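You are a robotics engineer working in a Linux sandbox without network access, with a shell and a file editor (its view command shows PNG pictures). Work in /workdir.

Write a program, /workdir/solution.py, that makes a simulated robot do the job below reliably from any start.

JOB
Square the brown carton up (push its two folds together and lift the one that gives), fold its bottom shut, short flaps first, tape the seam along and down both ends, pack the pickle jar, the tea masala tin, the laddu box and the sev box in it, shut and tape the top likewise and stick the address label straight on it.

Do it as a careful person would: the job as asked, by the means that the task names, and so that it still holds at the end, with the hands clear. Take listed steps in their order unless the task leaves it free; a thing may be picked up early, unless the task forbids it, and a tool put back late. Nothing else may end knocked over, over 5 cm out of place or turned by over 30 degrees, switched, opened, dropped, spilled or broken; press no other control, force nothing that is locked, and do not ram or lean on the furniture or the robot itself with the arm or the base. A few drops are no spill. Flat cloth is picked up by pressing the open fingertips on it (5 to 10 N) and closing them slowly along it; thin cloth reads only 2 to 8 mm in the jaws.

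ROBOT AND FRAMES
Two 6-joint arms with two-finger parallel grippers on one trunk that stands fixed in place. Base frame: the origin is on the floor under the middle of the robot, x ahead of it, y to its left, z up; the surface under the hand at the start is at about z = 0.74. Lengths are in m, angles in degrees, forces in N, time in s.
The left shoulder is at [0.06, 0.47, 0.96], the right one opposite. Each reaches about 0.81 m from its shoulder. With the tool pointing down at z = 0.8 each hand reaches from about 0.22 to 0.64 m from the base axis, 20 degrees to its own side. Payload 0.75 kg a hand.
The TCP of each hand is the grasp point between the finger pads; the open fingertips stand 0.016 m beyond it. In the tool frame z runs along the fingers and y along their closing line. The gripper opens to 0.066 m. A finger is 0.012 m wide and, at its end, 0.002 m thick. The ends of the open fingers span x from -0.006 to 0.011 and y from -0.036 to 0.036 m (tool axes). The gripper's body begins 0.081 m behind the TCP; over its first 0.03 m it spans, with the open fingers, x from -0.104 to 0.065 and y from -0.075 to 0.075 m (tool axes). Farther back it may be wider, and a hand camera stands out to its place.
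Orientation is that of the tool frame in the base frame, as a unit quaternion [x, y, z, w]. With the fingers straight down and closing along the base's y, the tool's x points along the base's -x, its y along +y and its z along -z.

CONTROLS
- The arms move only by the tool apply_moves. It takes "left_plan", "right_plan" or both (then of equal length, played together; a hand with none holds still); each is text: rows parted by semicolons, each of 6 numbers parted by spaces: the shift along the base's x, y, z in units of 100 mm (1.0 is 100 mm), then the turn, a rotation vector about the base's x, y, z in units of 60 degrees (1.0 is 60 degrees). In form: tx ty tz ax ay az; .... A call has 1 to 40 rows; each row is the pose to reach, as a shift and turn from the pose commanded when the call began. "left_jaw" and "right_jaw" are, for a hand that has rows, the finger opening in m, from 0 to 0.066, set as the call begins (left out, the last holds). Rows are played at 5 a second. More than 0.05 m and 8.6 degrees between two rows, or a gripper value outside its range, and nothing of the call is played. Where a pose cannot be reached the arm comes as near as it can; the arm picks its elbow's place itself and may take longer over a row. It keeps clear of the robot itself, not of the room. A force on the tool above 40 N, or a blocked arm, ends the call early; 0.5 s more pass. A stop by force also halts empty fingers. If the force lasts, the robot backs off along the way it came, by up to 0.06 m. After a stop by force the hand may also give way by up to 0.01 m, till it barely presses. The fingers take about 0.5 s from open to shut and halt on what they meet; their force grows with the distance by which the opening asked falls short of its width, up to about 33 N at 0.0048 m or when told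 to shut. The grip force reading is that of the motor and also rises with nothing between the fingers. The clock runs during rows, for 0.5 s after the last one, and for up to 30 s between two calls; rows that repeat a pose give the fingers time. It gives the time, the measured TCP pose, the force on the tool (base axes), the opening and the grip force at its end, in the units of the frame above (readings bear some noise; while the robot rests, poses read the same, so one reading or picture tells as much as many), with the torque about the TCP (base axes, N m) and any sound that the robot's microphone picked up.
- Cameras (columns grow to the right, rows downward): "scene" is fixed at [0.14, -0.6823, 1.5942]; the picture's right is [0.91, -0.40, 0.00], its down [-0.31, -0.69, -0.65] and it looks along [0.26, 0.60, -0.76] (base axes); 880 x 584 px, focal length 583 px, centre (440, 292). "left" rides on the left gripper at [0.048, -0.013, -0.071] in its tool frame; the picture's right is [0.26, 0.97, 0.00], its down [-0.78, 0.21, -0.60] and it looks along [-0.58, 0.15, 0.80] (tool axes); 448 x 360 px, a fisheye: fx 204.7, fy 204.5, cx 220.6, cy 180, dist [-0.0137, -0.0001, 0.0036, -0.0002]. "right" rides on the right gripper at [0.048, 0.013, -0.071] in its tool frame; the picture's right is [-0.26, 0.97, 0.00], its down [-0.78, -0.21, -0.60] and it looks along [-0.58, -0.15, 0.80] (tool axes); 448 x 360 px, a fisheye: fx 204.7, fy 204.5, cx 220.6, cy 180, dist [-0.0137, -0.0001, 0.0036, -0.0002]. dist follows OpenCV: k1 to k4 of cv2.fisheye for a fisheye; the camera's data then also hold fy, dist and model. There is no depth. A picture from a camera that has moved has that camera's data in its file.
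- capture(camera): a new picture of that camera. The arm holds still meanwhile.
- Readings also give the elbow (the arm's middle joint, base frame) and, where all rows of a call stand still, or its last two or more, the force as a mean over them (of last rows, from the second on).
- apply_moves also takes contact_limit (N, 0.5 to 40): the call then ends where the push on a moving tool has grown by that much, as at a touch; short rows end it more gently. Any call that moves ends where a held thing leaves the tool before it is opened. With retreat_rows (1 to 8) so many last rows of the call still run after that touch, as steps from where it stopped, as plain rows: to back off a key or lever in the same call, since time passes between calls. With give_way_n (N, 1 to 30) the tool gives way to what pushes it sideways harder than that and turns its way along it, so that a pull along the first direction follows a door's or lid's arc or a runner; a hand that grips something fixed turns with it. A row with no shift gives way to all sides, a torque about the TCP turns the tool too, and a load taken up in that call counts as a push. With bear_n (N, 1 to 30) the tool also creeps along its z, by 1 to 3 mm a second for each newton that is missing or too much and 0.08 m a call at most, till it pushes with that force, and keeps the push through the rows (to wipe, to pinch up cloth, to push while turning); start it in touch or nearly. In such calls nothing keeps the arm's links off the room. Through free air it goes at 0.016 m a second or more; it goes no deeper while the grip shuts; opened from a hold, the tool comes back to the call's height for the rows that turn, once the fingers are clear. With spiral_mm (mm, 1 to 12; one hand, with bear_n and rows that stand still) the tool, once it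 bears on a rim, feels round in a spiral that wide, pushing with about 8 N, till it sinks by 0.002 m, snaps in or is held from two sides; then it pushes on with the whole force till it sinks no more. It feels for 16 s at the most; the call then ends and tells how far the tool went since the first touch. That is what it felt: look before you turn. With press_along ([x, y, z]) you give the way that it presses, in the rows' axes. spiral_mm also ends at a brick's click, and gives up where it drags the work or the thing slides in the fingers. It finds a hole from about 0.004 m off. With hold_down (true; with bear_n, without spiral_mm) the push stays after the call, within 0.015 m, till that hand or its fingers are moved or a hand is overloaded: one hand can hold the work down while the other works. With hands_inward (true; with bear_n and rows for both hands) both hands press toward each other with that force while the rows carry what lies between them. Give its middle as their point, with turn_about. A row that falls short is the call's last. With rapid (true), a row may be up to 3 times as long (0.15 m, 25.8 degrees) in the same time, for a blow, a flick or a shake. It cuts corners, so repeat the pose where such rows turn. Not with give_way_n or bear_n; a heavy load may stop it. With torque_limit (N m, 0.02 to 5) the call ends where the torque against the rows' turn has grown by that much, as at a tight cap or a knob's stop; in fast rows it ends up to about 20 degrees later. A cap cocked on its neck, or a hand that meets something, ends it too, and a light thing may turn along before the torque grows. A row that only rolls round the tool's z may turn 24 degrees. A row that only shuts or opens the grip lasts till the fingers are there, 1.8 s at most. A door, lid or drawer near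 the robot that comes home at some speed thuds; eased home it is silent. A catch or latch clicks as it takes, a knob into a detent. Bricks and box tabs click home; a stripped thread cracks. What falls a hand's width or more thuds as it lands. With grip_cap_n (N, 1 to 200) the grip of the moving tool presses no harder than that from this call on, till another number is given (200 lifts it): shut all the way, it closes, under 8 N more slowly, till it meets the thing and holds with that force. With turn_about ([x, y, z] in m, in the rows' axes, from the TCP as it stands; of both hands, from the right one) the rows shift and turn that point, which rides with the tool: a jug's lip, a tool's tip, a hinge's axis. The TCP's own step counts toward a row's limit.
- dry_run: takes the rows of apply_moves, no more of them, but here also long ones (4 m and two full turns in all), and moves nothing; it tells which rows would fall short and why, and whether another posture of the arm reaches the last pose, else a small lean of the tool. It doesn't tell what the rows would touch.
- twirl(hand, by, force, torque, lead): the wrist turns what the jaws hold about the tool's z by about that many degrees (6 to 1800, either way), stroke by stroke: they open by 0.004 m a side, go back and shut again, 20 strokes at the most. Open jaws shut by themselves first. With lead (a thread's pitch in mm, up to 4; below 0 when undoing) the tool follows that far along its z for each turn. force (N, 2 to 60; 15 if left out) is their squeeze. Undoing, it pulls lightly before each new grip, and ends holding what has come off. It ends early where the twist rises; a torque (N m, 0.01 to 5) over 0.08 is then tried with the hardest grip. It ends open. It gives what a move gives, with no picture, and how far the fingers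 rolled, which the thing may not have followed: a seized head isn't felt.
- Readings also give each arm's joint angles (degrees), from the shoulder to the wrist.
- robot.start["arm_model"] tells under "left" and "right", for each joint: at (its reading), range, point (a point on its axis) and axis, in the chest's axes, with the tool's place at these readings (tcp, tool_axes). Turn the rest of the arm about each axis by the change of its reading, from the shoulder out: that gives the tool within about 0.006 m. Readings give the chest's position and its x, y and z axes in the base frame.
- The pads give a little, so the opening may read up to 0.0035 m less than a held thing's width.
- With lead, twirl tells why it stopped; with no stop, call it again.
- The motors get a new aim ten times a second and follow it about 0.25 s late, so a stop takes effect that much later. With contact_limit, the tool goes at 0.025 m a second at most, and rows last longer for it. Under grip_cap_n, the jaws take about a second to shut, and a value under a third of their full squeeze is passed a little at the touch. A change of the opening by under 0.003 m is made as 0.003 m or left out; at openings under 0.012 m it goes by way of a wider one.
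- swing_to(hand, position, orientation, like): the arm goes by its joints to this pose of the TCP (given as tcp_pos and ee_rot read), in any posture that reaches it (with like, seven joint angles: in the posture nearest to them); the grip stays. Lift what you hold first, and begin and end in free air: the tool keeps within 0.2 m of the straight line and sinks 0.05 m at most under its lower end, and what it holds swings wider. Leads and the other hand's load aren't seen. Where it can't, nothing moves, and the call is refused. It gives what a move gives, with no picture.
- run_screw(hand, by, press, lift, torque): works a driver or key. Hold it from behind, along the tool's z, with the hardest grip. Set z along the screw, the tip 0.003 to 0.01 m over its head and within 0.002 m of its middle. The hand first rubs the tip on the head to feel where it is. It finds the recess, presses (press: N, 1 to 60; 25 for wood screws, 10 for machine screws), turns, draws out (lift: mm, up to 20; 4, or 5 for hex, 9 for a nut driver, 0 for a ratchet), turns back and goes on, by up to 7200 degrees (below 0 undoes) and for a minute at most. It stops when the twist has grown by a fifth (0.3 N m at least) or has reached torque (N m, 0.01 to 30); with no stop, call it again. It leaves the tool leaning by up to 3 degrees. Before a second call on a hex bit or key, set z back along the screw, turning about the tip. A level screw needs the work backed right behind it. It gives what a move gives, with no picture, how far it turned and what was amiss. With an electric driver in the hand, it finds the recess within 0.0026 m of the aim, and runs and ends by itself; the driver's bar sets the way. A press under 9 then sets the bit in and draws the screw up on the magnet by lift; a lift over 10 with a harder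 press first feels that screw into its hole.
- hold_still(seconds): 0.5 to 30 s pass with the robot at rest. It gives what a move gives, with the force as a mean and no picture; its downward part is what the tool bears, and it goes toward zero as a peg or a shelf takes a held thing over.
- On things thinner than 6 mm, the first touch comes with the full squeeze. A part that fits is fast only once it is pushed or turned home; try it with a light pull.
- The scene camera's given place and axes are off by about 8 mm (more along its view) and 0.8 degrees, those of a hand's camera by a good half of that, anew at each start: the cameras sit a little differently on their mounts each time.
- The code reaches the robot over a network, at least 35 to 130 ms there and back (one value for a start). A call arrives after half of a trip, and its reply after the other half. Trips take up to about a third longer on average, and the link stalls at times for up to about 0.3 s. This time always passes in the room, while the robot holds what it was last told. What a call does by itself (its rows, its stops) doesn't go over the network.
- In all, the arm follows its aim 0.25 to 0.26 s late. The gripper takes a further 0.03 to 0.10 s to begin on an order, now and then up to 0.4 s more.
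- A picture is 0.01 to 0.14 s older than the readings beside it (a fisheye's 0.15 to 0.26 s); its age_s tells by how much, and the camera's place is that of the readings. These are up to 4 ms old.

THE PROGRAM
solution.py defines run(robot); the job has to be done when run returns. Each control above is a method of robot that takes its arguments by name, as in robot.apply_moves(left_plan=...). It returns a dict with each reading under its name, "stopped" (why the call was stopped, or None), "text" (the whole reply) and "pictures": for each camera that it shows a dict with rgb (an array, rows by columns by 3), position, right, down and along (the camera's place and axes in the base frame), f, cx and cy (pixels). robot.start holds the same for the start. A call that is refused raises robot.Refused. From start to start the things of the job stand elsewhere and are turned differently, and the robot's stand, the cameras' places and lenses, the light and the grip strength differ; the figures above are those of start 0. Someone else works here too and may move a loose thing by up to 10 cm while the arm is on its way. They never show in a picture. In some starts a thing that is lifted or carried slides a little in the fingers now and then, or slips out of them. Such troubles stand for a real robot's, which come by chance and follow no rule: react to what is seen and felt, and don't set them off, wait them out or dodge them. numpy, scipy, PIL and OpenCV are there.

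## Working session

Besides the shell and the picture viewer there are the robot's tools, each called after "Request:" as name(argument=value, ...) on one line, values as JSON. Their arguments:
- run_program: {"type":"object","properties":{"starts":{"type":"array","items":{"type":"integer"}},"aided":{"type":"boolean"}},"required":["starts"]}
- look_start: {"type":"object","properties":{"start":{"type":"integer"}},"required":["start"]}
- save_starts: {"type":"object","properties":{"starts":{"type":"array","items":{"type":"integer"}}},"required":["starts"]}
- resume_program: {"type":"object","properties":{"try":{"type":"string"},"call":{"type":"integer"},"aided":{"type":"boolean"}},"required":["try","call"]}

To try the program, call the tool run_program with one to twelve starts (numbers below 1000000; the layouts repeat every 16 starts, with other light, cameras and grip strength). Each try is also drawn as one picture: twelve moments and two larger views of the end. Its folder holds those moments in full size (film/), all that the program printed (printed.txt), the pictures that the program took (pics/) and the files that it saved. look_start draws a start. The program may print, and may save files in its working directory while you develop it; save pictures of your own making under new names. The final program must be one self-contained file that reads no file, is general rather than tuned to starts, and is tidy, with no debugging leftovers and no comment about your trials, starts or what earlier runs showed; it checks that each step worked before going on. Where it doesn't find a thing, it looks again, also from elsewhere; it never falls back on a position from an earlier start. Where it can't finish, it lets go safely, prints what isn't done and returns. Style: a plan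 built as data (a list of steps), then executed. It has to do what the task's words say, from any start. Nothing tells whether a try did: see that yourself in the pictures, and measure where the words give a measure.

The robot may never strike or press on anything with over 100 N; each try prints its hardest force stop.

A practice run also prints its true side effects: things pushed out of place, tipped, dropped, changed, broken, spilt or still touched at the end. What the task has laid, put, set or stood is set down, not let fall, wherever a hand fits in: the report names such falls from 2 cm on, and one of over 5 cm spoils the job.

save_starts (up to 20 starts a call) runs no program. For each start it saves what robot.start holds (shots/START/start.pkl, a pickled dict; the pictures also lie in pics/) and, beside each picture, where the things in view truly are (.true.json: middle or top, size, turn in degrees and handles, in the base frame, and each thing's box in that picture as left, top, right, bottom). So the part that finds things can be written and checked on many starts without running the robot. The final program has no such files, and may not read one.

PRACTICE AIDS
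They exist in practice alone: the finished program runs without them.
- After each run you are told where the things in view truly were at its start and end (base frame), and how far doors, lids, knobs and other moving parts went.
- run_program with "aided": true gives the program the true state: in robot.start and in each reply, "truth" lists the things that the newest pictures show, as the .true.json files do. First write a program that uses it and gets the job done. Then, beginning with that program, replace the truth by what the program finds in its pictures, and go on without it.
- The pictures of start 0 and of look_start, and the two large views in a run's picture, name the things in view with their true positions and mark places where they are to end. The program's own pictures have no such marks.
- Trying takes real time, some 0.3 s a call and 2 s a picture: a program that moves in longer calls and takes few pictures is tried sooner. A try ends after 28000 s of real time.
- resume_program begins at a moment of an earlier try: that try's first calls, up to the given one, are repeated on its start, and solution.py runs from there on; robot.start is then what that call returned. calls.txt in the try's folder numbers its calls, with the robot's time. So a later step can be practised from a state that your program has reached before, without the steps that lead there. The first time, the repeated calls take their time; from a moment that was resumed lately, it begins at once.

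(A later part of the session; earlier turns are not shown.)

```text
truly, parts that move: brown carton back bottom flap turns from 90 (shut) to 0 (open) degrees: 0 at the start, -2.5 to 90.3 on the way, 90 at the end; brown carton right bottom flap turns from 90 (shut) to 0 (open) degrees: -0 at the start, -1.3 to 126.9 on the way, 89.7 at the end; brown carton back wall turns from 90 (shut) to 0 (open) degrees: 178 at the start, 45 to 178 on the way, 90.1 at the end; brown carton right wall turns from 90 (shut) to 0 (open) degrees: 2 at the start, 2 to 135 on the way, 89.9 at the end; brown carton front bottom flap turns from 90 (shut) to 0 (open) degrees: 0 at the start, -1.2 to 90.3 on the way, 90 at the end; brown carton back top flap turns from 90 (shut) to 0 (open) degrees: 0 at the start, -81.9 to 4.6 on the way, -10.5 at the end; brown carton left bottom flap turns from 90 (shut) to 0 (open) degrees: 0 at the start, -3.1 to 132 on the way, 89.7 at the end; brown carton left wall turns from 90 (shut) to 0 (open) degrees: 2 at the start, 2 to 135 on the way, 89.9 at the end
Stopped, as a short flap was missed. Not done: bring the carton to the tape gun for its top; fold the top's short flaps; fold the top's long flaps; tape the top; put the tape gun back; stick the label on; press the label down; take the hands away

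start 71: the program ran to its end; ended at 1049 s after 457 calls; force stops 0; side effects: none; picture: runs/088_start71/film.png
truly, at the start (base frame, m): brown carton middle [0.426, 0.04, 0.742], turned -96.0 degrees; pickle jar middle [0.452, 0.307, 0.78], turned 174.0 degrees; brown carton inside top [0.384, 0.044, 0.813], turned -96.0 degrees; tea masala tin middle [0.359, 0.331, 0.779], turned 160.0 degrees; laddu box middle [0.477, 0.407, 0.764], turned 169.0 degrees; sev box middle [0.384, 0.431, 0.766], turned 169.0 degrees; address label middle [0.412, -0.458, 0.815], turned -86.0 degrees; brown carton back bottom flap middle [0.329, -0.091, 0.751], turned to 0.0 degrees (shut 90.0, open 0.0); brown carton back wall middle [0.412, -0.099, 0.751], turned to 178.0 degrees (shut 90.0, open 0.0); brown carton front bottom flap middle [0.342, 0.048, 0.742], turned to 0.0 degrees (shut 90.0, open 0.0); brown carton left bottom flap middle [0.349, 0.083, 0.748], turned to 0.0 degrees (shut 90.0, open 0.0); brown carton left wall middle [0.429, 0.075, 0.748], turned to 2.0 degrees (shut 90.0, open 0.0); brown carton back top flap middle [0.496, -0.107, 0.751], turned to 0.0 degrees (shut 90.0, open 0.0); brown carton front top flap middle [0.509, 0.032, 0.742], turned to 0.0 degrees (shut 90.0, open 0.0); yellow tray middle [0.419, 0.372, 0.746], turned 166.0 degrees; brown carton left top flap middle [0.509, 0.068, 0.748], turned to 0.0 degrees (shut 90.0, open 0.0)
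truly, at the end (base frame, m): brown carton middle [0.402, -0.067, 0.79], turned -33.0 degrees; address label middle [0.377, -0.118, 0.841], turned 57.0 degrees; label feeder middle [0.438, -0.457, 0.777], turned -86.0 degrees; yellow tray middle [0.419, 0.372, 0.746], turned 166.0 degrees; red tape gun middle [0.43, -0.293, 0.769], turned 1.0 degrees; brown carton back top flap middle [0.343, -0.157, 0.838], turned to 90.1 degrees (shut 90.0, open 0.0); brown carton right top flap middle [0.422, -0.166, 0.834], turned to 89.9 degrees (shut 90.0, open 0.0); brown carton back wall middle [0.323, -0.187, 0.79], turned to 90.1 degrees (shut 90.0, open 0.0); brown carton right wall middle [0.452, -0.186, 0.79], turned to 89.9 degrees (shut 90.0, open 0.0); brown carton front top flap middle [0.382, -0.097, 0.838], turned to 90.2 degrees (shut 90.0, open 0.0); brown carton left top flap middle [0.303, -0.088, 0.834], turned to 89.9 degrees (shut 90.0, open 0.0); brown carton left wall middle [0.273, -0.069, 0.79], turned to 89.9 degrees (shut 90.0, open 0.0); folded yellow t-shirt middle [0.484, -0.759, 0.77], turned -89.0 degrees; folded yellow t-shirt middle [0.487, -0.755, 0.75], turned -91.0 degrees
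truly, parts that move: brown carton back bottom flap turns from 90 (shut) to 0 (open) degrees: 0 at the start, -0.6 to 90.3 on the way, 90 at the end; brown carton back wall turns from 90 (shut) to 0 (open) degrees: 178 at the start, 45 to 178 on the way, 90.1 at the end; brown carton front bottom flap turns from 90 (shut) to 0 (open) degrees: 0 at the start, -1.8 to 90.3 on the way, 90 at the end; brown carton left bottom flap turns from 90 (shut) to 0 (open) degrees: 0 at the start, -1.3 to 131.8 on the way, 89.7 at the end; brown carton left wall turns from 90 (shut) to 0 (open) degrees: 2 at the start, 2 to 135 on the way, 89.9 at the end; brown carton back top flap turns from 90 (shut) to 0 (open) degrees: 0 at the start, -82.3 to 90.3 on the way, 90.1 at the end; brown carton front top flap turns from 90 (shut) to 0 (open) degrees: 0 at the start, -81.3 to 90.4 on the way, 90.2 at the end; brown carton left top flap turns from 90 (shut) to 0 (open) degrees: 0 at the start, -82.4 to 101.9 on the way, 89.9 at the end

start 73: the program ran to its end; ended at 1109 s after 488 calls; force stops 0; side effects: none; picture: runs/088_start73/film.png
truly, at the start (base frame, m): brown carton middle [0.376, 0.048, 0.742], turned -65.0 degrees; pickle jar middle [0.431, 0.287, 0.78], turned 123.0 degrees; brown carton inside top [0.338, 0.03, 0.813], turned -65.0 degrees; tea masala tin middle [0.391, 0.375, 0.779], turned 109.0 degrees; laddu box middle [0.525, 0.331, 0.764], turned 118.0 degrees; sev box middle [0.484, 0.418, 0.766], turned 118.0 degrees; address label middle [0.332, -0.454, 0.815], turned -100.0 degrees; brown carton back bottom flap middle [0.361, -0.114, 0.751], turned to 0.0 degrees (shut 90.0, open 0.0); brown carton back wall middle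 [0.436, -0.078, 0.751], turned to 178.0 degrees (shut 90.0, open 0.0); brown carton front bottom flap middle [0.3, 0.012, 0.742], turned to 0.0 degrees (shut 90.0, open 0.0); brown carton left bottom flap middle [0.289, 0.046, 0.748], turned to 0.0 degrees (shut 90.0, open 0.0); brown carton left wall middle [0.361, 0.08, 0.748], turned to 2.0 degrees (shut 90.0, open 0.0); brown carton back top flap middle [0.512, -0.042, 0.751], turned to 0.0 degrees (shut 90.0, open 0.0); yellow tray middle [0.461, 0.354, 0.746], turned 115.0 degrees; brown carton front top flap middle [0.452, 0.084, 0.742], turned to 0.0 degrees (shut 90.0, open 0.0); brown carton left top flap middle [0.433, 0.114, 0.748], turned to 0.0 degrees (shut 90.0, open 0.0)
truly, at the end (base frame, m): brown carton middle [0.4, -0.072, 0.79], turned -35.0 degrees; address label middle [0.334, -0.163, 0.84], turned 75.0 degrees; label feeder middle [0.357, -0.458, 0.777], turned -100.0 degrees; red tape gun middle [0.427, -0.298, 0.769], turned -10.0 degrees; yellow tray middle [0.461, 0.354, 0.746], turned 115.0 degrees; brown carton back top flap middle [0.337, -0.16, 0.838], turned to 90.0 degrees (shut 90.0, open 0.0); brown carton right top flap middle [0.416, -0.172, 0.834], turned to 89.9 degrees (shut 90.0, open 0.0); brown carton back wall middle [0.316, -0.189, 0.79], turned to 90.2 degrees (shut 90.0, open 0.0); brown carton right wall middle [0.445, -0.193, 0.79], turned to 89.8 degrees (shut 90.0, open 0.0); brown carton front top flap middle [0.379, -0.101, 0.838], turned to 90.2 degrees (shut 90.0, open 0.0); brown carton left top flap middle [0.3, -0.089, 0.834], turned to 89.9 degrees (shut 90.0, open 0.0); folded yellow t-shirt middle [0.433, -0.759, 0.77], turned -89.0 degrees; brown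 carton left wall middle [0.271, -0.069, 0.79], turned to 89.8 degrees (shut 90.0, open 0.0); folded yellow t-shirt middle [0.437, -0.755, 0.75], turned -91.0 degrees
truly, parts that move: brown carton back bottom flap turns from 90 (shut) to 0 (open) degrees: 0 at the start, -1.2 to 90.3 on the way, 90 at the end; brown carton back wall turns from 90 (shut) to 0 (open) degrees: 178 at the start, 46.7 to 178 on the way, 90.2 at the end; brown carton front bottom flap turns from 90 (shut) to 0 (open) degrees: 0 at the start, -1.2 to 90.3 on the way, 90 at the end; brown carton left bottom flap turns from 90 (shut) to 0 (open) degrees: 0 at the start, 0 to 125.3 on the way, 89.7 at the end; brown carton left wall turns from 90 (shut) to 0 (open) degrees: 2 at the start, 2 to 133.3 on the way, 89.8 at the end; brown carton back top flap turns from 90 (shut) to 0 (open) degrees: 0 at the start, -85.7 to 90.3 on the way, 90 at the end; brown carton front top flap turns from 90 (shut) to 0 (open) degrees: 0 at the start, -82.9 to 90.3 on the way, 90.2 at the end; brown carton left top flap turns from 90 (shut) to 0 (open) degrees: 0 at the start, -83.4 to 99.7 on the way, 89.9 at the end
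Stopped, as the label doesn't lie straight on the carton. Not done: press the label down; take the hands away

start 78: the program ran to its end; ended at 1112 s after 474 calls; force stops 0; side effects: none; picture: runs/088_start78/film.png
truly, at the start (base frame, m): brown carton middle [0.452, 0.076, 0.742], turned -104.0 degrees; pickle jar middle [0.48, 0.287, 0.78], turned 162.0 degrees; brown carton inside top [0.411, 0.086, 0.813], turned -104.0 degrees; tea masala tin middle [0.394, 0.329, 0.779], turned 148.0 degrees; laddu box middle [0.526, 0.379, 0.764], turned 157.0 degrees; sev box middle [0.44, 0.422, 0.766], turned 157.0 degrees; address label middle [0.374, -0.402, 0.815], turned -93.0 degrees; brown carton back bottom flap middle [0.337, -0.04, 0.751], turned to 0.0 degrees (shut 90.0, open 0.0); brown carton back wall middle [0.418, -0.06, 0.751], turned to 178.0 degrees (shut 90.0, open 0.0); yellow tray middle [0.462, 0.357, 0.746], turned 154.0 degrees; brown carton back top flap middle [0.5, -0.08, 0.751], turned to 0.0 degrees (shut 90.0, open 0.0); brown carton front bottom flap middle [0.37, 0.096, 0.742], turned to 0.0 degrees (shut 90.0, open 0.0); brown carton left bottom flap middle [0.383, 0.129, 0.748], turned to 0.0 degrees (shut 90.0, open 0.0); brown carton left wall middle [0.46, 0.11, 0.748], turned to 2.0 degrees (shut 90.0, open 0.0); brown carton front top flap middle [0.533, 0.056, 0.742], turned to 0.0 degrees (shut 90.0, open 0.0); brown carton left top flap middle [0.538, 0.091, 0.748], turned to 0.0 degrees (shut 90.0, open 0.0)
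truly, at the end (base frame, m): brown carton middle [0.489, 0.03, 0.79], turned -11.0 degrees; address label middle [0.478, -0.061, 0.84], turned -99.0 degrees; label feeder middle [0.4, -0.404, 0.777], turned -93.0 degrees; yellow tray middle [0.462, 0.357, 0.746], turned 154.0 degrees; red tape gun middle [0.521, -0.223, 0.769], turned 2.0 degrees; brown carton back wall middle [0.461, -0.111, 0.79], turned to 90.0 degrees (shut 90.0, open 0.0); brown carton back top flap middle [0.468, -0.076, 0.838], turned to 89.7 degrees (shut 90.0, open 0.0); folded yellow t-shirt middle [0.533, -0.709, 0.77], turned -89.0 degrees; folded yellow t-shirt middle [0.537, -0.705, 0.75], turned -91.0 degrees
truly, parts that move: brown carton back bottom flap turns from 90 (shut) to 0 (open) degrees: 0 at the start, 0 to 90.3 on the way, 90 at the end; brown carton back wall turns from 90 (shut) to 0 (open) degrees: 178 at the start, 45 to 178 on the way, 90 at the end; brown carton back top flap turns from 90 (shut) to 0 (open) degrees: 0 at the start, -78.3 to 90.3 on the way, 89.7 at the end; brown carton front bottom flap turns from 90 (shut) to 0 (open) degrees: 0 at the start, 0 to 90.3 on the way, 90 at the end; brown carton left bottom flap turns from 90 (shut) to 0 (open) degrees: 0 at the start, -3.6 to 121.2 on the way, 89.7 at the end; brown carton left wall turns from 90 (shut) to 0 (open) degrees: 2 at the start, 2 to 135 on the way, 90 at the end; brown carton front top flap turns from 90 (shut) to 0 (open) degrees: 0 at the start, -82 to 90.3 on the way, 90.2 at the end; brown carton left top flap turns from 90 (shut) to 0 (open) degrees: 0 at the start, -80.6 to 101 on the way, 89.9 at the end

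start 76: the program ran to its end; ended at 1187 s after 532 calls; force stops 0; side effects: none; picture: runs/088_start76/film.png
truly, at the start (base frame, m): pickle jar middle [0.468, 0.466, 0.78], turned -11.0 degrees; brown carton inside top [0.39, 0.121, 0.813], turned -83.0 degrees; tea masala tin middle [0.559, 0.435, 0.779], turned -25.0 degrees; laddu box middle [0.434, 0.369, 0.764], turned -16.0 degrees; sev box middle [0.525, 0.337, 0.766], turned -16.0 degrees; address label middle [0.38, -0.349, 0.815], turned -88.0 degrees; brown carton back bottom flap middle [0.364, -0.023, 0.751], turned to 0.0 degrees (shut 90.0, open 0.0); brown carton back wall middle [0.448, -0.013, 0.751], turned to 178.0 degrees (shut 90.0, open 0.0); brown carton front bottom flap middle [0.348, 0.116, 0.742], turned to 0.0 degrees (shut 90.0, open 0.0); brown carton left bottom flap middle [0.348, 0.152, 0.748], turned to 0.0 degrees (shut 90.0, open 0.0); red tape gun middle [0.447, -0.187, 0.769], turned 0.0 degrees; brown carton left wall middle [0.428, 0.161, 0.748], turned to 2.0 degrees (shut 90.0, open 0.0); brown carton back top flap middle [0.531, -0.004, 0.751], turned to 0.0 degrees (shut 90.0, open 0.0); yellow tray middle [0.495, 0.399, 0.746], turned -19.0 degrees; brown carton front top flap middle [0.515, 0.135, 0.742], turned to 0.0 degrees (shut 90.0, open 0.0); brown carton left top flap middle [0.507, 0.17, 0.748], turned to 0.0 degrees (shut 90.0, open 0.0)
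truly, at the end (base frame, m): brown carton middle [0.43, 0.055, 0.79], turned -8.0 degrees; address label middle [0.423, -0.035, 0.84], turned -94.0 degrees; label feeder middle [0.406, -0.348, 0.777], turned -88.0 degrees; yellow tray middle [0.493, 0.407, 0.746], turned -18.0 degrees; folded yellow t-shirt middle [0.483, -0.659, 0.77], turned -89.0 degrees; folded yellow t-shirt middle [0.487, -0.655, 0.75], turned -91.0 degrees; red tape gun middle [0.451, -0.182, 0.769], turned 0.0 degrees; brown carton back wall middle [0.409, -0.088, 0.79], turned to 89.3 degrees (shut 90.0, open 0.0); brown carton back top flap middle [0.414, -0.052, 0.838], turned to 90.0 degrees (shut 90.0, open 0.0)
truly, parts that move: brown carton back bottom flap turns from 90 (shut) to 0 (open) degrees: 0 at the start, -4.6 to 90.3 on the way, 90 at the end; brown carton back wall turns from 90 (shut) to 0 (open) degrees: 178 at the start, 45 to 178 on the way, 89.3 at the end; brown carton front bottom flap turns from 90 (shut) to 0 (open) degrees: 0 at the start, -3.4 to 90.3 on the way, 90 at the end; brown carton left bottom flap turns from 90 (shut) to 0 (open) degrees: 0 at the start, -0.1 to 131.1 on the way, 89.7 at the end; brown carton left wall turns from 90 (shut) to 0 (open) degrees: 2 at the start, 2 to 135 on the way, 90.7 at the end; brown carton back top flap turns from 90 (shut) to 0 (open) degrees: 0 at the start, -77.5 to 90.3 on the way, 90 at the end; brown carton front top flap turns from 90 (shut) to 0 (open) degrees: 0 at the start, -75.9 to 90.3 on the way, 90.2 at the end; brown carton left top flap turns from 90 (shut) to 0 (open) degrees: 0 at the start, -82.6 to 101 on the way, 89.9 at the end

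start 75: the program ran to its end; ended at 1145 s after 482 calls; force stops 0; side effects: none; picture: runs/088_start75/film.png
truly, at the start (base frame, m): pickle jar middle [0.337, 0.315, 0.78], turned 38.0 degrees; brown carton inside top [0.42, -0.076, 0.813], turned -82.0 degrees; tea masala tin middle [0.421, 0.362, 0.779], turned 24.0 degrees; laddu box middle [0.388, 0.225, 0.764], turned 33.0 degrees; sev box middle [0.471, 0.272, 0.766], turned 33.0 degrees; address label middle [0.421, -0.551, 0.815], turned -90.0 degrees; brown carton front bottom flap middle [0.379, -0.082, 0.742], turned to 0.0 degrees (shut 90.0, open 0.0); brown carton left bottom flap middle [0.378, -0.046, 0.748], turned to 0.0 degrees (shut 90.0, open 0.0); brown carton back bottom flap middle [0.399, -0.22, 0.751], turned to 0.0 degrees (shut 90.0, open 0.0); brown carton left wall middle [0.457, -0.035, 0.748], turned to 2.0 degrees (shut 90.0, open 0.0); brown carton back wall middle [0.482, -0.208, 0.751], turned to 178.0 degrees (shut 90.0, open 0.0); brown carton left top flap middle [0.536, -0.023, 0.748], turned to 0.0 degrees (shut 90.0, open 0.0); brown carton front top flap middle [0.545, -0.058, 0.742], turned to 0.0 degrees (shut 90.0, open 0.0); brown carton back top flap middle [0.565, -0.196, 0.751], turned to 0.0 degrees (shut 90.0, open 0.0); yellow tray middle [0.406, 0.29, 0.746], turned 30.0 degrees; red tape gun middle [0.476, -0.39, 0.769], turned 6.0 degrees
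truly, at the end (base frame, m): brown carton middle [0.415, -0.066, 0.79], turned -36.0 degrees; address label middle [0.386, -0.106, 0.84], turned 54.0 degrees; label feeder middle [0.447, -0.551, 0.777], turned -90.0 degrees; red tape gun middle [0.486, -0.389, 0.769], turned -2.0 degrees; brown carton back top flap middle [0.351, -0.154, 0.838], turned to 90.0 degrees (shut 90.0, open 0.0); brown carton right top flap middle [0.43, -0.166, 0.834], turned to 90.0 degrees (shut 90.0, open 0.0); yellow tray middle [0.406, 0.29, 0.746], turned 30.0 degrees; brown carton back wall middle [0.33, -0.183, 0.79], turned to 89.7 degrees (shut 90.0, open 0.0); brown carton right wall middle [0.459, -0.187, 0.79], turned to 90.3 degrees (shut 90.0, open 0.0); brown carton front top flap middle [0.394, -0.095, 0.838], turned to 90.3 degrees (shut 90.0, open 0.0); brown carton left top flap middle [0.314, -0.083, 0.834], turned to 89.9 degrees (shut 90.0, open 0.0); brown carton left wall middle [0.285, -0.062, 0.79], turned to 90.3 degrees (shut 90.0, open 0.0)
truly, parts that move: brown carton front bottom flap turns from 90 (shut) to 0 (open) degrees: 0 at the start, -1.4 to 90.3 on the way, 90 at the end; brown carton left bottom flap turns from 90 (shut) to 0 (open) degrees: 0 at the start, -4 to 131.3 on the way, 89.7 at the end; brown carton back bottom flap turns from 90 (shut) to 0 (open) degrees: 0 at the start, -1.9 to 90.3 on the way, 90 at the end; brown carton left wall turns from 90 (shut) to 0 (open) degrees: 2 at the start, 2 to 134.4 on the way, 90.3 at the end; brown carton back wall turns from 90 (shut) to 0 (open) degrees: 178 at the start, 45.6 to 178 on the way, 89.7 at the end; brown carton left top flap turns from 90 (shut) to 0 (open) degrees: 0 at the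 start, -80.7 to 101.5 on the way, 89.9 at the end; brown carton front top flap turns from 90 (shut) to 0 (open) degrees: 0 at the start, -75.4 to 90.3 on the way, 90.3 at the end; brown carton back top flap turns from 90 (shut) to 0 (open) degrees: 0 at the start, -79.2 to 90.3 on the way, 90 at the end

start 86: the program ran to its end; ended at 1086 s after 451 calls; force stops 0; side effects: none; picture: runs/088_start86/film.png
truly, at the start (base frame, m): brown carton middle [0.459, 0.052, 0.742], turned -99.0 degrees; pickle jar middle [0.489, 0.381, 0.78], turned 59.0 degrees; brown carton inside top [0.417, 0.058, 0.813], turned -99.0 degrees; tea masala tin middle [0.549, 0.456, 0.779], turned 45.0 degrees; laddu box middle [0.57, 0.317, 0.764], turned 54.0 degrees; sev box middle [0.63, 0.392, 0.766], turned 54.0 degrees; address label middle [0.452, -0.461, 0.815], turned -85.0 degrees; brown carton back bottom flap middle [0.355, -0.074, 0.751], turned to 0.0 degrees (shut 90.0, open 0.0); brown carton back wall middle [0.438, -0.086, 0.751], turned to 178.0 degrees (shut 90.0, open 0.0); brown carton front bottom flap middle [0.376, 0.064, 0.742], turned to 0.0 degrees (shut 90.0, open 0.0); brown carton left bottom flap middle [0.385, 0.099, 0.748], turned to 0.0 degrees (shut 90.0, open 0.0); brown carton left wall middle [0.464, 0.087, 0.748], turned to 2.0 degrees (shut 90.0, open 0.0); brown carton back top flap middle [0.521, -0.099, 0.751], turned to 0.0 degrees (shut 90.0, open 0.0); brown carton front top flap middle [0.542, 0.039, 0.742], turned to 0.0 degrees (shut 90.0, open 0.0); brown carton left top flap middle [0.543, 0.075, 0.748], turned to 0.0 degrees (shut 90.0, open 0.0); yellow tray middle [0.562, 0.384, 0.746], turned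 51.0 degrees
truly, at the end (base frame, m): brown carton middle [0.509, -0.053, 0.79], turned -54.0 degrees; address label middle [0.442, -0.119, 0.84], turned 36.0 degrees; label feeder middle [0.477, -0.458, 0.777], turned -85.0 degrees; red tape gun middle [0.503, -0.289, 0.769], turned 1.0 degrees; brown carton back top flap middle [0.422, -0.117, 0.838], turned to 90.1 degrees (shut 90.0, open 0.0); brown carton back wall middle [0.394, -0.138, 0.79], turned to 90.2 degrees (shut 90.0, open 0.0); brown carton right wall middle [0.514, -0.182, 0.79], turned to 89.8 degrees (shut 90.0, open 0.0); yellow tray middle [0.562, 0.384, 0.746], turned 51.0 degrees; brown carton front top flap middle [0.481, -0.074, 0.838], turned to 90.2 degrees (shut 90.0, open 0.0); brown carton left top flap middle [0.409, -0.038, 0.834], turned to 89.9 degrees (shut 90.0, open 0.0)
truly, parts that move: brown carton back bottom flap turns from 90 (shut) to 0 (open) degrees: 0 at the start, 0 to 90.3 on the way, 90 at the end; brown carton back wall turns from 90 (shut) to 0 (open) degrees: 178 at the start, 46.9 to 178 on the way, 90.2 at the end; brown carton front bottom flap turns from 90 (shut) to 0 (open) degrees: 0 at the start, 0 to 90.3 on the way, 90 at the end; brown carton left bottom flap turns from 90 (shut) to 0 (open) degrees: 0 at the start, -2.3 to 116 on the way, 89.7 at the end; brown carton left wall turns from 90 (shut) to 0 (open) degrees: 2 at the start, 2 to 133.1 on the way, 89.8 at the end; brown carton back top flap turns from 90 (shut) to 0 (open) degrees: 0 at the start, -79.9 to 90.3 on the way, 90.1 at the end; brown carton front top flap turns from 90 (shut) to 0 (open) degrees: 0 at the start, -84.3 to 90.4 on the way, 90.2 at the end; brown carton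 left top flap turns from 90 (shut) to 0 (open) degrees: 0 at the start, -85.6 to 101.1 on the way, 89.9 at the end
```

```bash
cd /workdir; dev/fails 88 2>&1 | cut -c1-220 | head -80
```

```text
# 088_start64 422    mv 286 ('r', [0, 3, 8, 1, 0, -1], [2, 1, 1])
10 !! [225] attempt 0 "the carton isnt where it was to be set") [(stand_up, 1732 carry, 1722)]
10 !! [239] attempt 1 a short flap was missed) [(stand_up, 1732 carry, 1714)]
10 !! [253] attempt 2 a short flap was missed) [(stand_up, 1732 carry, 1714)]
10 !! [267] attempt 3 a short flap was missed) [(stand_up, 1732 carry, 1714)]
10 !! [281] attempt 4 a short flap was missed) [(stand_up, 1732 carry, 1714)]
# 088_start67 390    mv 263 ('r', [-2, 1, 3, 0, 0, 0], [-1, -1, 2])
13 !! [214] attempt 0 the left hand has no room) [(pack, 2344 choose, 496)]
13 !! [225] attempt 1 the left hand has no room) [(pack, 2344 choose, 496)]
13 !! [236] attempt 2 the left hand has no room) [(pack, 2344 choose, 496)]
13 !! [247] attempt 3 the left hand has no room) [(pack, 2344 choose, 496)]
13 !! [258] attempt 4 the left hand has no room) [(pack, 2344 choose, 496)]
# 088_start68 661 == END [483] sim 1120 real 2039
# 088_start71 634 == END [457] sim 1049 real 2012
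2 !! [71] attempt 0 "the carton isnt square") [(square_up, 1652)]
# 088_start73 680    mv 488 ('r', [0, 1, 1, 0, 0, 0], [-2, -1, -2])
27 !! [423] attempt 0 "the label doesnt lie straight on the carton") [(smooth_label, 2525)]
27 !! [438] attempt 1 "the label doesnt lie straight on the carton") [(smooth_label, 2525)]
27 !! [453] attempt 2 "the label doesnt lie straight on the carton") [(smooth_label, 2525)]
27 !! [468] attempt 3 "the label doesnt lie straight on the carton") [(smooth_label, 2525)]
27 !! [483] attempt 4 "the label doesnt lie straight on the carton") [(smooth_label, 2525)]
# 088_start74 208    mv 169 ('r', [0, 2, 4, 0, 0, 0], [0, 1, -2])
1 !! [46] attempt 0 "the laddu box cant be found") [(survey, 1370 find, 1285)]
1 !! [70] attempt 1 "the laddu box cant be found") [(survey, 1370 find, 1285)]
1 !! [100] attempt 2 "the laddu box cant be found") [(survey, 1370 find, 1285)]
1 !! [132] attempt 3 "the laddu box cant be found") [(survey, 1370 find, 1285)]
1 !! [164] attempt 4 "the laddu box cant be found") [(survey, 1370 find, 1285)]
# 088_start75 676 == END [482] sim 1145 real 2039
8   [150] stopped: stopped in row 5 (right hand): the held thing left the tool; the commanded pose is now the measured one
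8 !! [150] attempt 0 Slipped(a move was stopped in row 5 (right hand): the held thing left the tool) [(tape_seam, 2223 travel, 539 _spied, 2821 move, 435 _play, 645)]
24   [401] stopped: stopped in row 29 (right hand): the held thing left the tool; the commanded pose is now the measured one
24 !! [401] attempt 0 Slipped(a move was stopped in row 29 (right hand): the held thing left the tool) [(tape_seam, 2254 put_gun_back, 2191 travel, 539 _spied, 2821 move,
# 088_start76 731 == END [532] sim 1187 real 2177
2 !! [80] attempt 0 the fold did not give) [(square_up, 1647 open_flat, 1602 lift, 1586)]
10 !! [253] attempt 0 the carton has been moved) [(stand_up, 1732 carry, 1709 mind_carton, 1313)]
15   [333] stopped: stopped in row 4 (left hand): the held thing left the tool; the commanded pose is now the measured one
15 !! [333] attempt 0 Slipped(a move was stopped in row 4 (left hand): the held thing left the tool) [(pack, 2358 travel, 539 _spied, 2821 move, 435 _play, 645)]
# 088_start78 651 == END [474] sim 1112 real 2022
2   [64] heard thud
# 088_start82 647 == END [468] sim 1117 real 1965
# 088_start85 550    mv 400 ('r', [-1, -1, 4, 1, 0, 1], [3, 0, 0])
21 !! [335] attempt 0 a short flap was missed) [(bring_to_tape, 2119 carry, 1714)]
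21 !! [349] attempt 1 a short flap was missed) [(bring_to_tape, 2119 carry, 1714)]
21 !! [364] attempt 2 a short flap was missed) [(bring_to_tape, 2119 carry, 1714)]
21 !! [379] attempt 3 a short flap was missed) [(bring_to_tape, 2119 carry, 1714)]
21 !! [394] attempt 4 a short flap was missed) [(bring_to_tape, 2119 carry, 1714)]
# 088_start86 625 == END [451] sim 1086 real 2017
```

```bash
cd /workdir; cat src/j_carry.py; awk '/^== 9 /,0' runs/088_start64/log.txt | grep -v vantage | cut -c1-190 | head -70
```

```text
# ---------------------------------------------------------------- carrying and turning the carton

# How far the carton may be shoved, and how far it turns on the way.
SHOVES = ([(distance, 0) for distance in (0.02, 0.035, 0.05, 0.065, 0.08, 0.11)]
          + [(distance, side * 200 * distance) for distance in (0.05, 0.08, 0.11, 0.14, 0.17) for side in (-1, 1)])


def pinch(carton, wall, slant, flip, along, depth=0.016, away=0.0):
    """The tool's pose with its pads on a flap, the hand slanting along the hinge. An away of 1 draws it off the flap."""
    return carton.flap(wall) @ tool(vec(along, 0, FLAP - depth), turn(Y, slant) @ -Z, Y * flip).ahead(-away * (0.024 + 1.3 * depth))


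def lifted(start, end, lift):
    return [start.toward(end, share).but(lift=lift * min(1, 8 * share, 8 * (1 - share))) for share in np.linspace(0, 1, 17)]


def free_spot(job, carton, xs, ys):
    """The carton at that one of the places where it has room, the first of each being the handiest."""
    return max((carton.but(x=x, y=y) for x, y in product(xs, ys)),
               key=lambda c: min(job.carton_room(c), 0.02) - 0.2 * np.hypot(c.x - xs[0], c.y - ys[0]))


def lying_spot(job, carton):
    return free_spot(job, carton.but(yaw=-90.0), (0.435, 0.45), (0.0, 0.02, -0.02, 0.04, -0.04))


def gape(job):
    """How wide the jaws come at a flap: wider on every other attempt, in case it stands otherwise than it seems to."""
    return 0.032 + 0.022 * (job.attempt % 2)


def carrying(job, end):
    """The room that the hands have to carry the carton by its short flaps, their grips and the carton's way."""
    start = job.carton
    way = [start.toward(start.but(left=0.0, right=0.0), share) for share in (0, 0.33, 0.67)]
    way += lifted(start.but(left=0.0, right=0.0), end.but(left=0.0, right=0.0), 0.015)

    def legs(hand, *option):
        poses = [pinch(carton, hand, *option) for carton in way[:1] + way[3::2]]
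        return [Leg([pinch(start, hand, *option, 1), poses[0]], gape(job), [hand + " flap"]), Leg(poses, 0.0, ignore=PANELS)]
    options = product(range(-60, 61, 10), (1, -1), (-0.03, -0.015, 0, 0.015, 0.03), (0.016, 0.007)[:1 + bool(start.roll)])
    return *job.best_pair(options, legs, lambda slant, flip, along, depth: 0.1 * abs(along) + 0.3 * (0.016 - depth)), way


def carry(job, end):
    """Takes the carton by its two short flaps and sets it down elsewhere."""
    start = job.carton
    room, grips, way = carrying(job, end)
    if room < CRAMPED:
        raise Failure("the hands have no room to carry the carton")

    def hands(carton, away=0.0):
        return {hand: pinch(carton, hand, *grips[hand], away) for hand in HANDS}
    job.travel(**hands(start, 1), jaws=dict.fromkeys(HANDS, gape(job)), rest=2)
    job.mind_carton()
    job.move(**hands(start, 0.8), speed=0.06, rest=1)
    job.move(**hands(start), speed=0.05, rest=1)
    job.move(jaws=dict.fromkeys(HANDS, 0.0), rest=4, free=False)
    if min(map(job.width, HANDS)) < 0.0012:
        raise Failure("a short flap was missed")
    job.guesses.append(way[-1])
    job.move(**{hand: [hands(carton)[hand] for carton in way] for hand in HANDS}, speed=0.08, spin=25, rest=1, free=False)
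    job.note_carton(way[-1])
    job.move(jaws=dict.fromkeys(HANDS, 0.03), rest=3)
    job.back_off(*HANDS)
    job.post, carton = way[-1], job.look(way[-1], start)
    if carton.roll != end.roll or carton.pose.gap(way[-1].pose)[0] > 0.025 or abs(carton.yaw - end.yaw) > 10:
        raise Failure("the carton isn't where it was to be set")


def stand_up(job):
    """Stands the carton, working end up, clear of the goods and yet with all of it in the left arm's reach."""
    y = np.clip(min(job.places[name].p[1] for name in GOODS) - 0.225, -0.03, 0.01)
    x = min(0.375, 0.39 + 1.7 * y)
    end = free_spot(job, job.carton.but(roll=0.0, yaw=-90.0), (x, x - 0.015, x + 0.015), (y, y - 0.02, y + 0.02))
    if job.carton.roll and carrying(job, end)[0] < 0.003:
        carry(job, lying_spot(job, job.carton))
    carry(job, end)


def hug(carton, hand, splay, slant, flip, gap):
    """The tool's pose with open jaws astride a near upright edge, the edge of one pad on the end wall."""
    near = -X * SIDE[hand]
    c, s = cos_sin(splay)
    along = -(Y * s + near * c) * cos_sin(slant)[0] - Z * cos_sin(slant)[1]
    pose = tool(near * 0.041 + Y * (BOARD / 2 + gap) + Z * 0.008, along, (near * s - Y * c) * flip)
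    return carton.panel(hand) @ pose @ Pose((0.006 * np.sign(pose.R[1, 0]), 0.033 * flip, -0.016))


def hugging(job):
    """The room that the hands have to take the carton between them and lay it down, their grips and the carton's way."""
    start = job.carton
    way = lifted(start, lying_spot(job, start.but(roll=-90.0)), 0.008)

    def legs(hand, *option):
        return [Leg([hug(start, hand, *option, 0.008).ahead(-0.04), hug(start, hand, *option, 0)], 0.066, PANELS),
                Leg([hug(carton, hand, *option, -0.016) for carton in way[::2]], 0.066, ignore=PANELS)]
    return *job.best_pair(product((45, 50, 55), range(20, 51, 5), (1, -1)), legs,
                          lambda splay, slant, flip: 1e-4 * (abs(splay - 55) + abs(slant - 35))), way


def shoved(carton, wall, distance, yaw):
    """The carton's way as it is pushed away from one of its walls, along an arc."""
    way = [carton]
    for _ in range(4):
        x, y, _ = way[-1].pose.p - distance / 4 * way[-1].but(yaw=way[-1].yaw + yaw / 8).panel(wall).R[:, 1]
        way.append(carton.but(x=x, y=y, yaw=way[-1].yaw + yaw / 4))
    return way


def shoving(job, wall, way):
    """The room, the hand and its legs for pushing the standing carton along a way with open jaws.

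    They push on that wall, or, if the carton stands open on its bottom, on the inside of the opposite one."""
    start = way[0]
    out = start.panel(wall).R[:, 1]
    spots = [start.panel(wall) @ vec(0, 0.007, min(0.02, TABLE + 0.083 - start.pose.p[2]))]
    if start.under and max(start[4:8]) < 20:
        spots.append(start.panel(WALLS[WALLS.index(wall) ^ 1]) @ vec(0, -0.007, 0.032))

    def legs(hand, spot, *form):
        first = tips_at(spot, attitude(*form))
        return [Leg([first.shifted(0.02 * out)], 0.066),
                Leg([carton.pose @ start.pose.inv() @ first for carton in way], 0.066, ignore=PANELS + GOODS * bool(start.under))]
    options = [(spot, *form) for spot in spots for form in attitudes(out, (25, 35, 45), (-25, 0, 25), (0, 180))]
    best = [(*job.ranked(hand, options, legs, lambda spot, azimuth, lean, sway, roll: 2e-4 * abs(sway))[0], hand) for hand in HANDS]
    room, option, hand = max(best, key=lambda choice: choice[0])
    return room, hand, legs(hand, *option)


def shove(job, way, hand, legs):
    job.park(other(hand))
    job.travel(**{hand: legs[0].poses[0]}, jaws={hand: 0.066}, rest=1)
    job.move(**{hand: legs[1].poses}, speed=0.05, spin=15, rest=1)
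    job.note_carton(way[-1])
    job.back_off(hand)
    job.look(way[-1], way[2])


def make_room(job, room):
    """Shoves the carton about, if need be, till the room that is asked for is there. Short straight pushes from the near side are best."""
    def worth(wall, way):
        with job.supposing(way[-1]):
            cost = np.dot(way[0].pose.gap(way[-1].pose), (0.03, 3e-5)) + 0.004 * (wall != "near")
            return min(room(), job.carton_room(way[-1]), 0.01) - cost
    for _ in range(4):
        present = room()
        if present > 0.004:
            return
        ways = [(wall, shoved(job.carton, wall, *size)) for wall in WALLS for size in SHOVES]
        ranking = sorted(((worth(wall, way), wall, way) for wall, way in ways), reverse=True)
        plans = ((way, *shoving(job, wall, way)) for value, wall, way in ranking if value > present)
        plan = next(((way, hand, legs) for way, slack, hand, legs in plans if slack > CRAMPED / 2), None)
        if plan is None:
            return
        LOG('  shove', plan[1], fmt(job.carton), fmt(plan[0][-1]), round(present, 4), round(ranking[0][0], 4))
        shove(job, *plan)


def keep_post(job, room=lambda: AMPLE):
    """Shoves the carton back toward where it was last set down, if it has slid off or the room asked for is lacking."""
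    make_room(job, lambda: min(room(), 0.015 - np.dot(job.carton.pose.gap(job.post.pose), (1, 0.0015)) / 3))


def tip_over(job):
    """Takes the carton between both hands and lays it down, its taped end away from the robot."""
    if job.carton.roll:
        return
    make_room(job, lambda: hugging(job)[0])
    room, grips, way = hugging(job)
    if room < CRAMPED:
        raise Failure("the hands have no room to tip the carton over")
    start, end = way[0], way[-1]
    job.guesses += [end.flipped(), end.but(roll=0.0)]

    def hands(carton, gap, back=0.0):
        return {hand: hug(carton, hand, *grips[hand], gap).ahead(-back) for hand in HANDS}
    job.travel(**hands(start, 0.008, 0.04), jaws=dict.fromkeys(HANDS, 0.066), rest=2)
    job.mind_carton()
    job.move(**hands(start, 0.008), speed=0.05, rest=1)
    job.move(**hands(start, -0.016), speed=0.03, rest=2, free=False)
    job.move(**{hand: [hands(carton, -0.016)[hand] for carton in way] for hand in HANDS}, speed=0.07, spin=25, rest=1, free=False)
    job.move(**hands(end, 0.008), speed=0.05)
    job.note_carton(end.flipped())
    job.back_off(*HANDS)
    if job.look(end.flipped(), start.toward(end.but(roll=0.0), 0.3)).roll == 0:
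        raise Failure("the carton did not tip over")
== 9 tip the carton over [195] sim 422 real 630
  choose hugging -0.1249 [((-0.1249), (55, 35, -1), '<-31 L1 joints [ 26.  20.  11. -55.  23.  -8.]..[85. 76. 96. 59. 92. 99.]>'), ((0.0171), (55, 35, 1), '')]
  choose hugging -0.1164 [((-0.1164), (55, 40, -1), '<-22 L1 joints [ 26.  20.  11. -50.  30.  -6.]..[ 82.  75.  94.  59. 100.  93.]>'), ((0.0171), (55, 35, 1), '')]
  choose hugging -0.1124 [((-0.1124), (55, 45, 1), '<-586 L1 joints [  27.   21.   11.  -45.   34. -177.]..[ 80.  74.  91.  61. 107. 177.]>'), ((0.0172), (55, 35, 1), '')]
  choose hugging -0.1069 [((-0.1069), (55, 35, -1), '<-17 L1 joints [ 26.  18.  11. -55.  23.  -8.]..[ 82.  76.  99.  59.  92. 101.]>'), ((0.0172), (55, 35, 1), '')]
  choose hugging -0.1026 [((-0.1026), (55, 20, -1), '<-110 L1 joints [ 27.  15.  27. -73.  10. -17.]..[ 83.  73. 108.  67.  84. 128.]>'), ((0.0173), (55, 35, 1), '')]
  choose hugging 0.0044 [((0.0044), (55, 35, -1), ''), ((0.0173), (55, 35, 1), '')]
  choose hugging 0.0119 [((0.0119), (55, 35, -1), ''), ((0.0174), (55, 35, 1), '')]
  choose hugging 0.0131 [((0.0131), (55, 35, -1), ''), ((0.0172), (55, 35, 1), '')]
  choose hugging -0.1315 [((-0.1315), (55, 35, -1), '<-35 L1 joints [ 26.  18.  11. -55.  21.  -8.]..[ 82.  77.  99.  59.  96. 105.]>'), ((0.0173), (55, 35, 1), '')]
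  choose hugging 0.0172 [((0.0173), (50, 35, -1), ''), ((0.0172), (55, 35, 1), '')]
  choose hugging -0.1344 [((-0.1344), (55, 50, -1), '<-35 L1 joints [ 27.  20.  11. -40.  38.  -2.]..[ 77.  78.  91.  66. 116.  93.]>'), ((0.0156), (45, 30, 1), '')]
  choose hugging 0.0167 [((0.0167), (50, 35, -1), ''), ((0.0173), (55, 35, 1), '')]
  choose hugging -0.1354 [((-0.1354), (55, 50, -1), '<-34 L0 joints [ 77.  70.  11. -40. 102.  96.]..[ 79.  73.  11. -40. 106.  96.]>'), ((-0.1043), (45, 50, 1), '<-18 L1 joints [  24.   46.
  choose hugging 0.0139 [((0.0139), (45, 35, -1), ''), ((0.0174), (55, 35, 1), '')]
  choose hugging -0.1355 [((-0.1355), (55, 50, -1), '<-34 L0 joints [ 75.  70.  11. -40. 105.  99.]..[ 78.  73.  11. -40. 109. 100.]>'), ((-0.1292), (45, 50, 1), '<-27 L0 joints [ 24.  70.  
  choose hugging 0.0123 [((0.0123), (45, 35, -1), ''), ((0.0174), (55, 35, 1), '')]
  choose hugging -0.153 [((-0.1348), (55, 50, -1), '<-33 L0 joints [ 74.  70.  11. -39. 108. 103.]..[ 76.  73.  11. -39. 112. 103.]>'), ((-0.153), (45, 50, 1), '<-51 L0 joints [  27.   70.  
  choose hugging -0.1347 [((-0.1347), (55, 35, -1), '<-40 L1 joints [ 26.  20.  11. -55.  23.  -7.]..[86. 77. 96. 59. 92. 99.]>'), ((0.017), (55, 35, 1), '')]
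  choose hugging -0.1421 [((-0.1421), (55, 35, -1), '<-48 L1 joints [ 26.  21.  11. -55.  24.  -7.]..[86. 77. 95. 59. 92. 98.]>'), ((0.017), (55, 35, 1), '')]
  choose hugging -0.1496 [((-0.1496), (55, 35, -1), '<-55 L1 joints [ 26.  21.  11. -55.  24.  -7.]..[87. 77. 95. 59. 92. 97.]>'), ((0.017), (55, 35, 1), '')]
  choose hugging -0.1572 [((-0.1572), (55, 35, -1), '<-62 L1 joints [ 26.  21.  11. -55.  24.  -7.]..[88. 77. 94. 59. 92. 97.]>'), ((0.0169), (55, 35, 1), '')]
  choose hugging -0.1648 [((-0.1648), (55, 35, -1), '<-70 L1 joints [ 26.  22.  11. -55.  25.  -7.]..[88. 77. 94. 59. 93. 96.]>'), ((0.0169), (55, 35, 1), '')]
  choose hugging -0.1805 [((-0.1805), (55, 35, -1), '<-85 L1 joints [ 26.  22.  11. -55.  25.  -7.]..[90. 77. 93. 59. 94. 93.]>'), ((0.0168), (55, 35, 1), '')]
  choose hugging -0.1175 [((-0.1175), (55, 35, -1), '<-24 L1 joints [ 26.  21.  11. -54.  25.  -7.]..[87. 76. 94. 59. 92. 94.]>'), ((0.0169), (55, 35, 1), '')]
  choose hugging -0.1833 [((-0.1833), (55, 50, -1), '<-84 L1 joints [ 27.  26.  11. -40.  41.  -0.]..[ 83.  78.  83.  66. 116.  92.]>'), ((0.017), (55, 35, 1), '')]
  choose hugging -0.1146 [((-0.1146), (55, 40, -1), '<-21 L1 joints [ 26.  23.  11. -49.  31.  -5.]..[ 88.  75.  88.  59. 100.  85.]>'), ((0.0168), (55, 35, 1), '')]
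  choose hugging -0.2174 [((-0.2174), (55, 50, -1), '<-116 L0 joints [ 85.  72.  11. -40. 103.  98.]..[ 87.  74.  11. -40. 106.  99.]>'), ((0.0169), (55, 35, 1), '')]
  choose hugging -0.1125 [((-0.1125), (55, 45, 1), '<-589 L1 joints [  27.   26.   11.  -42.   37. -178.]..[ 88.  74.  83.  61. 107. 178.]>'), ((0.0167), (55, 35, 1), '')]
  choose hugging -0.2515 [((-0.2515), (55, 50, -1), '<-150 L0 joints [ 85.  72.  11. -39. 107. 103.]..[ 87.  74.  11. -39. 110. 104.]>'), ((0.0168), (55, 35, 1), '')]
  choose hugging -0.1009 [((-0.1009), (55, 35, -1), '<-17 L1 joints [ 26.  23.  11. -52.  26.  -8.]..[92. 76. 91. 59. 92. 88.]>'), ((0.0166), (55, 35, 1), '')]
  choose hugging -0.2854 [((-0.2854), (55, 50, -1), '<-184 L0 joints [ 85.  72.  11. -38. 110. 108.]..[ 87.  74.  11. -38. 113. 108.]>'), ((0.0163), (50, 35, 1), '')]
  choose hugging -0.0026 [((-0.0026), (55, 30, -1), '<0 L1 joints [ 26.  21.  32. -61.  20. -10.]..[94. 68. 95. 59. 86. 95.]>'), ((0.0166), (55, 35, 1), '')]
  choose hugging -0.3188 [((-0.3188), (55, 50, -1), '<-217 L0 joints [ 84.  73.  11. -36. 113. 113.]..[ 86.  75.  11. -36. 115. 113.]>'), ((0.0125), (45, 35, 1), '')]
  choose hugging -0.132 [((-0.132), (55, 35, -1), '<-38 L1 joints [ 26.  21.  11. -55.  24.  -7.]..[83. 77. 94. 59. 92. 97.]>'), ((0.0171), (55, 35, 1), '')]
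  choose hugging -0.1375 [((-0.1375), (55, 30, 1), '<-575 L1 joints [  26.   20.   11.  -60.   19. -175.]..[ 83.  78.  97.  60.  87. 175.]>'), ((0.0171), (55, 35, 1), '')]
  choose hugging -0.143 [((-0.143), (55, 30, 1), '<-574 L1 joints [  26.   21.   11.  -60.   20. -175.]..[ 82.  78.  95.  60.  87. 175.]>'), ((0.0171), (55, 35, 1), '')]
  choose hugging -0.1486 [((-0.1486), (55, 30, 1), '<-574 L1 joints [  26.   22.   11.  -60.   21. -174.]..[ 81.  78.  94.  60.  86. 175.]>'), ((0.0172), (55, 35, 1), '')]
  choose hugging -0.1544 [((-0.1544), (55, 30, 1), '<-574 L1 joints [  26.   23.   11.  -60.   21. -174.]..[ 80.  78.  92.  60.  86. 175.]>'), ((0.0172), (55, 35, 1), '')]
  choose hugging -0.1661 [((-0.1661), (55, 25, 1), '<-568 L1 joints [  27.   23.   11.  -65.   18. -172.]..[ 79.  79.  93.  61.  83. 172.]>'), ((0.0168), (50, 35, 1), '')]
  choose hugging -0.117 [((-0.117), (55, 35, -1), '<-22 L1 joints [ 26.  24.  11. -54.  28.  -7.]..[81. 76. 89. 59. 92. 88.]>'), ((0.0171), (55, 35, 1), '')]
  choose hugging -0.1725 [((-0.1725), (55, 35, -1), '<-76 L1 joints [ 26.  22.  11. -55.  25.  -7.]..[81. 77. 93. 59. 95. 96.]>'), ((0.0167), (50, 35, 1), '')]
  choose hugging -0.1154 [((-0.1154), (55, 40, -1), '<-23 L1 joints [ 26.  28.  11. -46.  34.  -4.]..[ 78.  75.  80.  59. 100.  73.]>'), ((0.0171), (55, 35, 1), '')]
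  choose hugging -0.2 [((-0.2), (55, 45, 1), '<-597 L1 joints [  27.   28.   11.  -45.   37. -180.]..[ 77.  75.  82.  61. 107. 178.]>'), ((0.0025), (45, 40, 1), '')]
  choose hugging -0.1157 [((-0.1157), (55, 40, -1), '<-24 L1 joints [ 26.  32.  11. -44.  37.  -3.]..[ 75.  75.  74.  59. 100.  65.]>'), ((0.0171), (55, 35, 1), '')]
  choose hugging -0.2251 [((-0.2251), (55, 50, -1), '<-125 L1 joints [ 27.  32.  11. -40.  44.   2.]..[ 73.  78.  76.  66. 116.  94.]>'), ((-0.1225), (45, 50, 1), '<-20 L0 joints [   6.   70
  choose hugging -0.1169 [((-0.1169), (55, 35, -1), '<-22 L1 joints [ 26.  33.  11. -46.  33.  -5.]..[74. 76. 74. 59. 92. 62.]>'), ((0.0171), (55, 35, 1), '')]
  choose hugging -0.2489 [((-0.2489), (55, 50, -1), '<-147 L0 joints [ 72.  72.  11. -40. 102.  98.]..[ 74.  74.  11. -40. 105.  98.]>'), ((-0.154), (45, 50, 1), '<-51 L0 joints [   7.   70.
  choose hugging -0.1176 [((-0.1176), (55, 35, -1), '<-27 L1 joints [ 26.  37.  11. -42.  37.  -4.]..[72. 76. 68. 59. 92. 55.]>'), ((0.0171), (55, 35, 1), '')]
  choose hugging -0.2713 [((-0.2713), (55, 50, -1), '<-170 L0 joints [ 70.  72.  11. -39. 104. 101.]..[ 72.  74.  11. -39. 107. 101.]>'), ((-0.1849), (45, 50, 1), '<-82 L0 joints [   8.   71
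  choose hugging -0.118 [((-0.118), (55, 35, -1), '<-23 L1 joints [ 26.  18.  11. -55.  22.  -8.]..[ 86.  76.  98.  59.  92. 102.]>'), ((0.0171), (55, 35, 1), '')]
  choose hugging -0.1146 [((-0.1146), (55, 40, -1), '<-19 L1 joints [ 26.  18.  11. -50.  28.  -6.]..[ 86.  75.  97.  59. 100.  97.]>'), ((0.017), (55, 35, 1), '')]
  choose hugging -0.1112 [((-0.1112), (55, 50, -1), '<-21 L1 joints [ 27.  20.  11. -40.  37.  -3.]..[ 85.  78.  91.  66. 116.  90.]>'), ((0.017), (55, 35, 1), '')]
  choose hugging -0.1103 [((-0.1103), (55, 50, -1), '<-21 L1 joints [ 27.  19.  11. -40.  37.  -4.]..[ 86.  78.  93.  66. 116.  92.]>'), ((0.017), (55, 35, 1), '')]
  choose hugging -0.1005 [((-0.1005), (55, 40, -1), '<-14 L1 joints [ 26.  15.  11. -50.  26.  -7.]..[ 90.  75. 102.  59. 100. 104.]>'), ((0.017), (55, 35, 1), '')]
  choose hugging 0.0025 [((0.0025), (55, 35, -1), '<5 L1 joints [ 26.  12.  34. -54.  18. -10.]..[ 93.  65. 108.  59.  92. 113.]>'), ((0.017), (55, 35, 1), '')]
  choose hugging 0.0117 [((0.0117), (55, 40, -1), ''), ((0.017), (55, 35, 1), '')]
  choose hugging -0.143 [((-0.143), (55, 50, -1), '<-42 L1 joints [ 27.  20.  11. -40.  38.  -2.]..[ 85.  78.  92.  66. 116.  93.]>'), ((0.0171), (55, 35, 1), '')]
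  choose hugging 0.017 [((0.0171), (50, 35, -1), ''), ((0.017), (55, 35, 1), '')]
  choose hugging -0.1545 [((-0.1545), (55, 50, -1), '<-53 L0 joints [ 88.  71.  11. -40. 105. 100.]..[ 90.  73.  11. -40. 109. 100.]>'), ((0.017), (55, 35, 1), '')]
  choose hugging 0.0137 [((0.0137), (45, 35, -1), ''), ((0.0169), (55, 35, 1), '')]
  choose hugging -0.1674 [((-0.1674), (55, 50, -1), '<-66 L0 joints [ 89.  71.  11. -38. 110. 106.]..[ 92.  73.  11. -38. 113. 107.]>'), ((0.017), (55, 35, 1), '')]
  choose hugging 0.0136 [((0.0136), (45, 35, -1), ''), ((0.0168), (55, 35, 1), '')]
  choose hugging -0.1816 [((-0.1816), (55, 50, -1), '<-80 L0 joints [ 91.  71.  11. -37. 114. 112.]..[ 93.  73.  11. -37. 118. 113.]>'), ((0.017), (55, 35, 1), '')]
  choose hugging 0.012 [((0.012), (45, 35, -1), ''), ((0.0166), (55, 35, 1), '')]
  choose hugging -0.1967 [((-0.1967), (55, 50, -1), '<-95 L0 joints [ 92.  71.  11. -34. 118. 119.]..[ 94.  73.  11. -34. 121. 120.]>'), ((0.0169), (55, 35, 1), '')]
  shove right (401 -148 -31.3 th90.0 n90 f90 l90 r90 R0) (430 -108 -41.3 th90.0 n90 f90 l90 r90 R0) -0.1249 0.0082
   mv 196 ('l', [3, 2, 6, 1, 0, 0], [4, -2, 1])
   mv 197 ('r', [-4, -1, 7, 0, 0, 1], [1, 0, 1])
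   mv 198 ('r', [1, 1, -1, 0, 0, 0], [-2, -2, 2])
```

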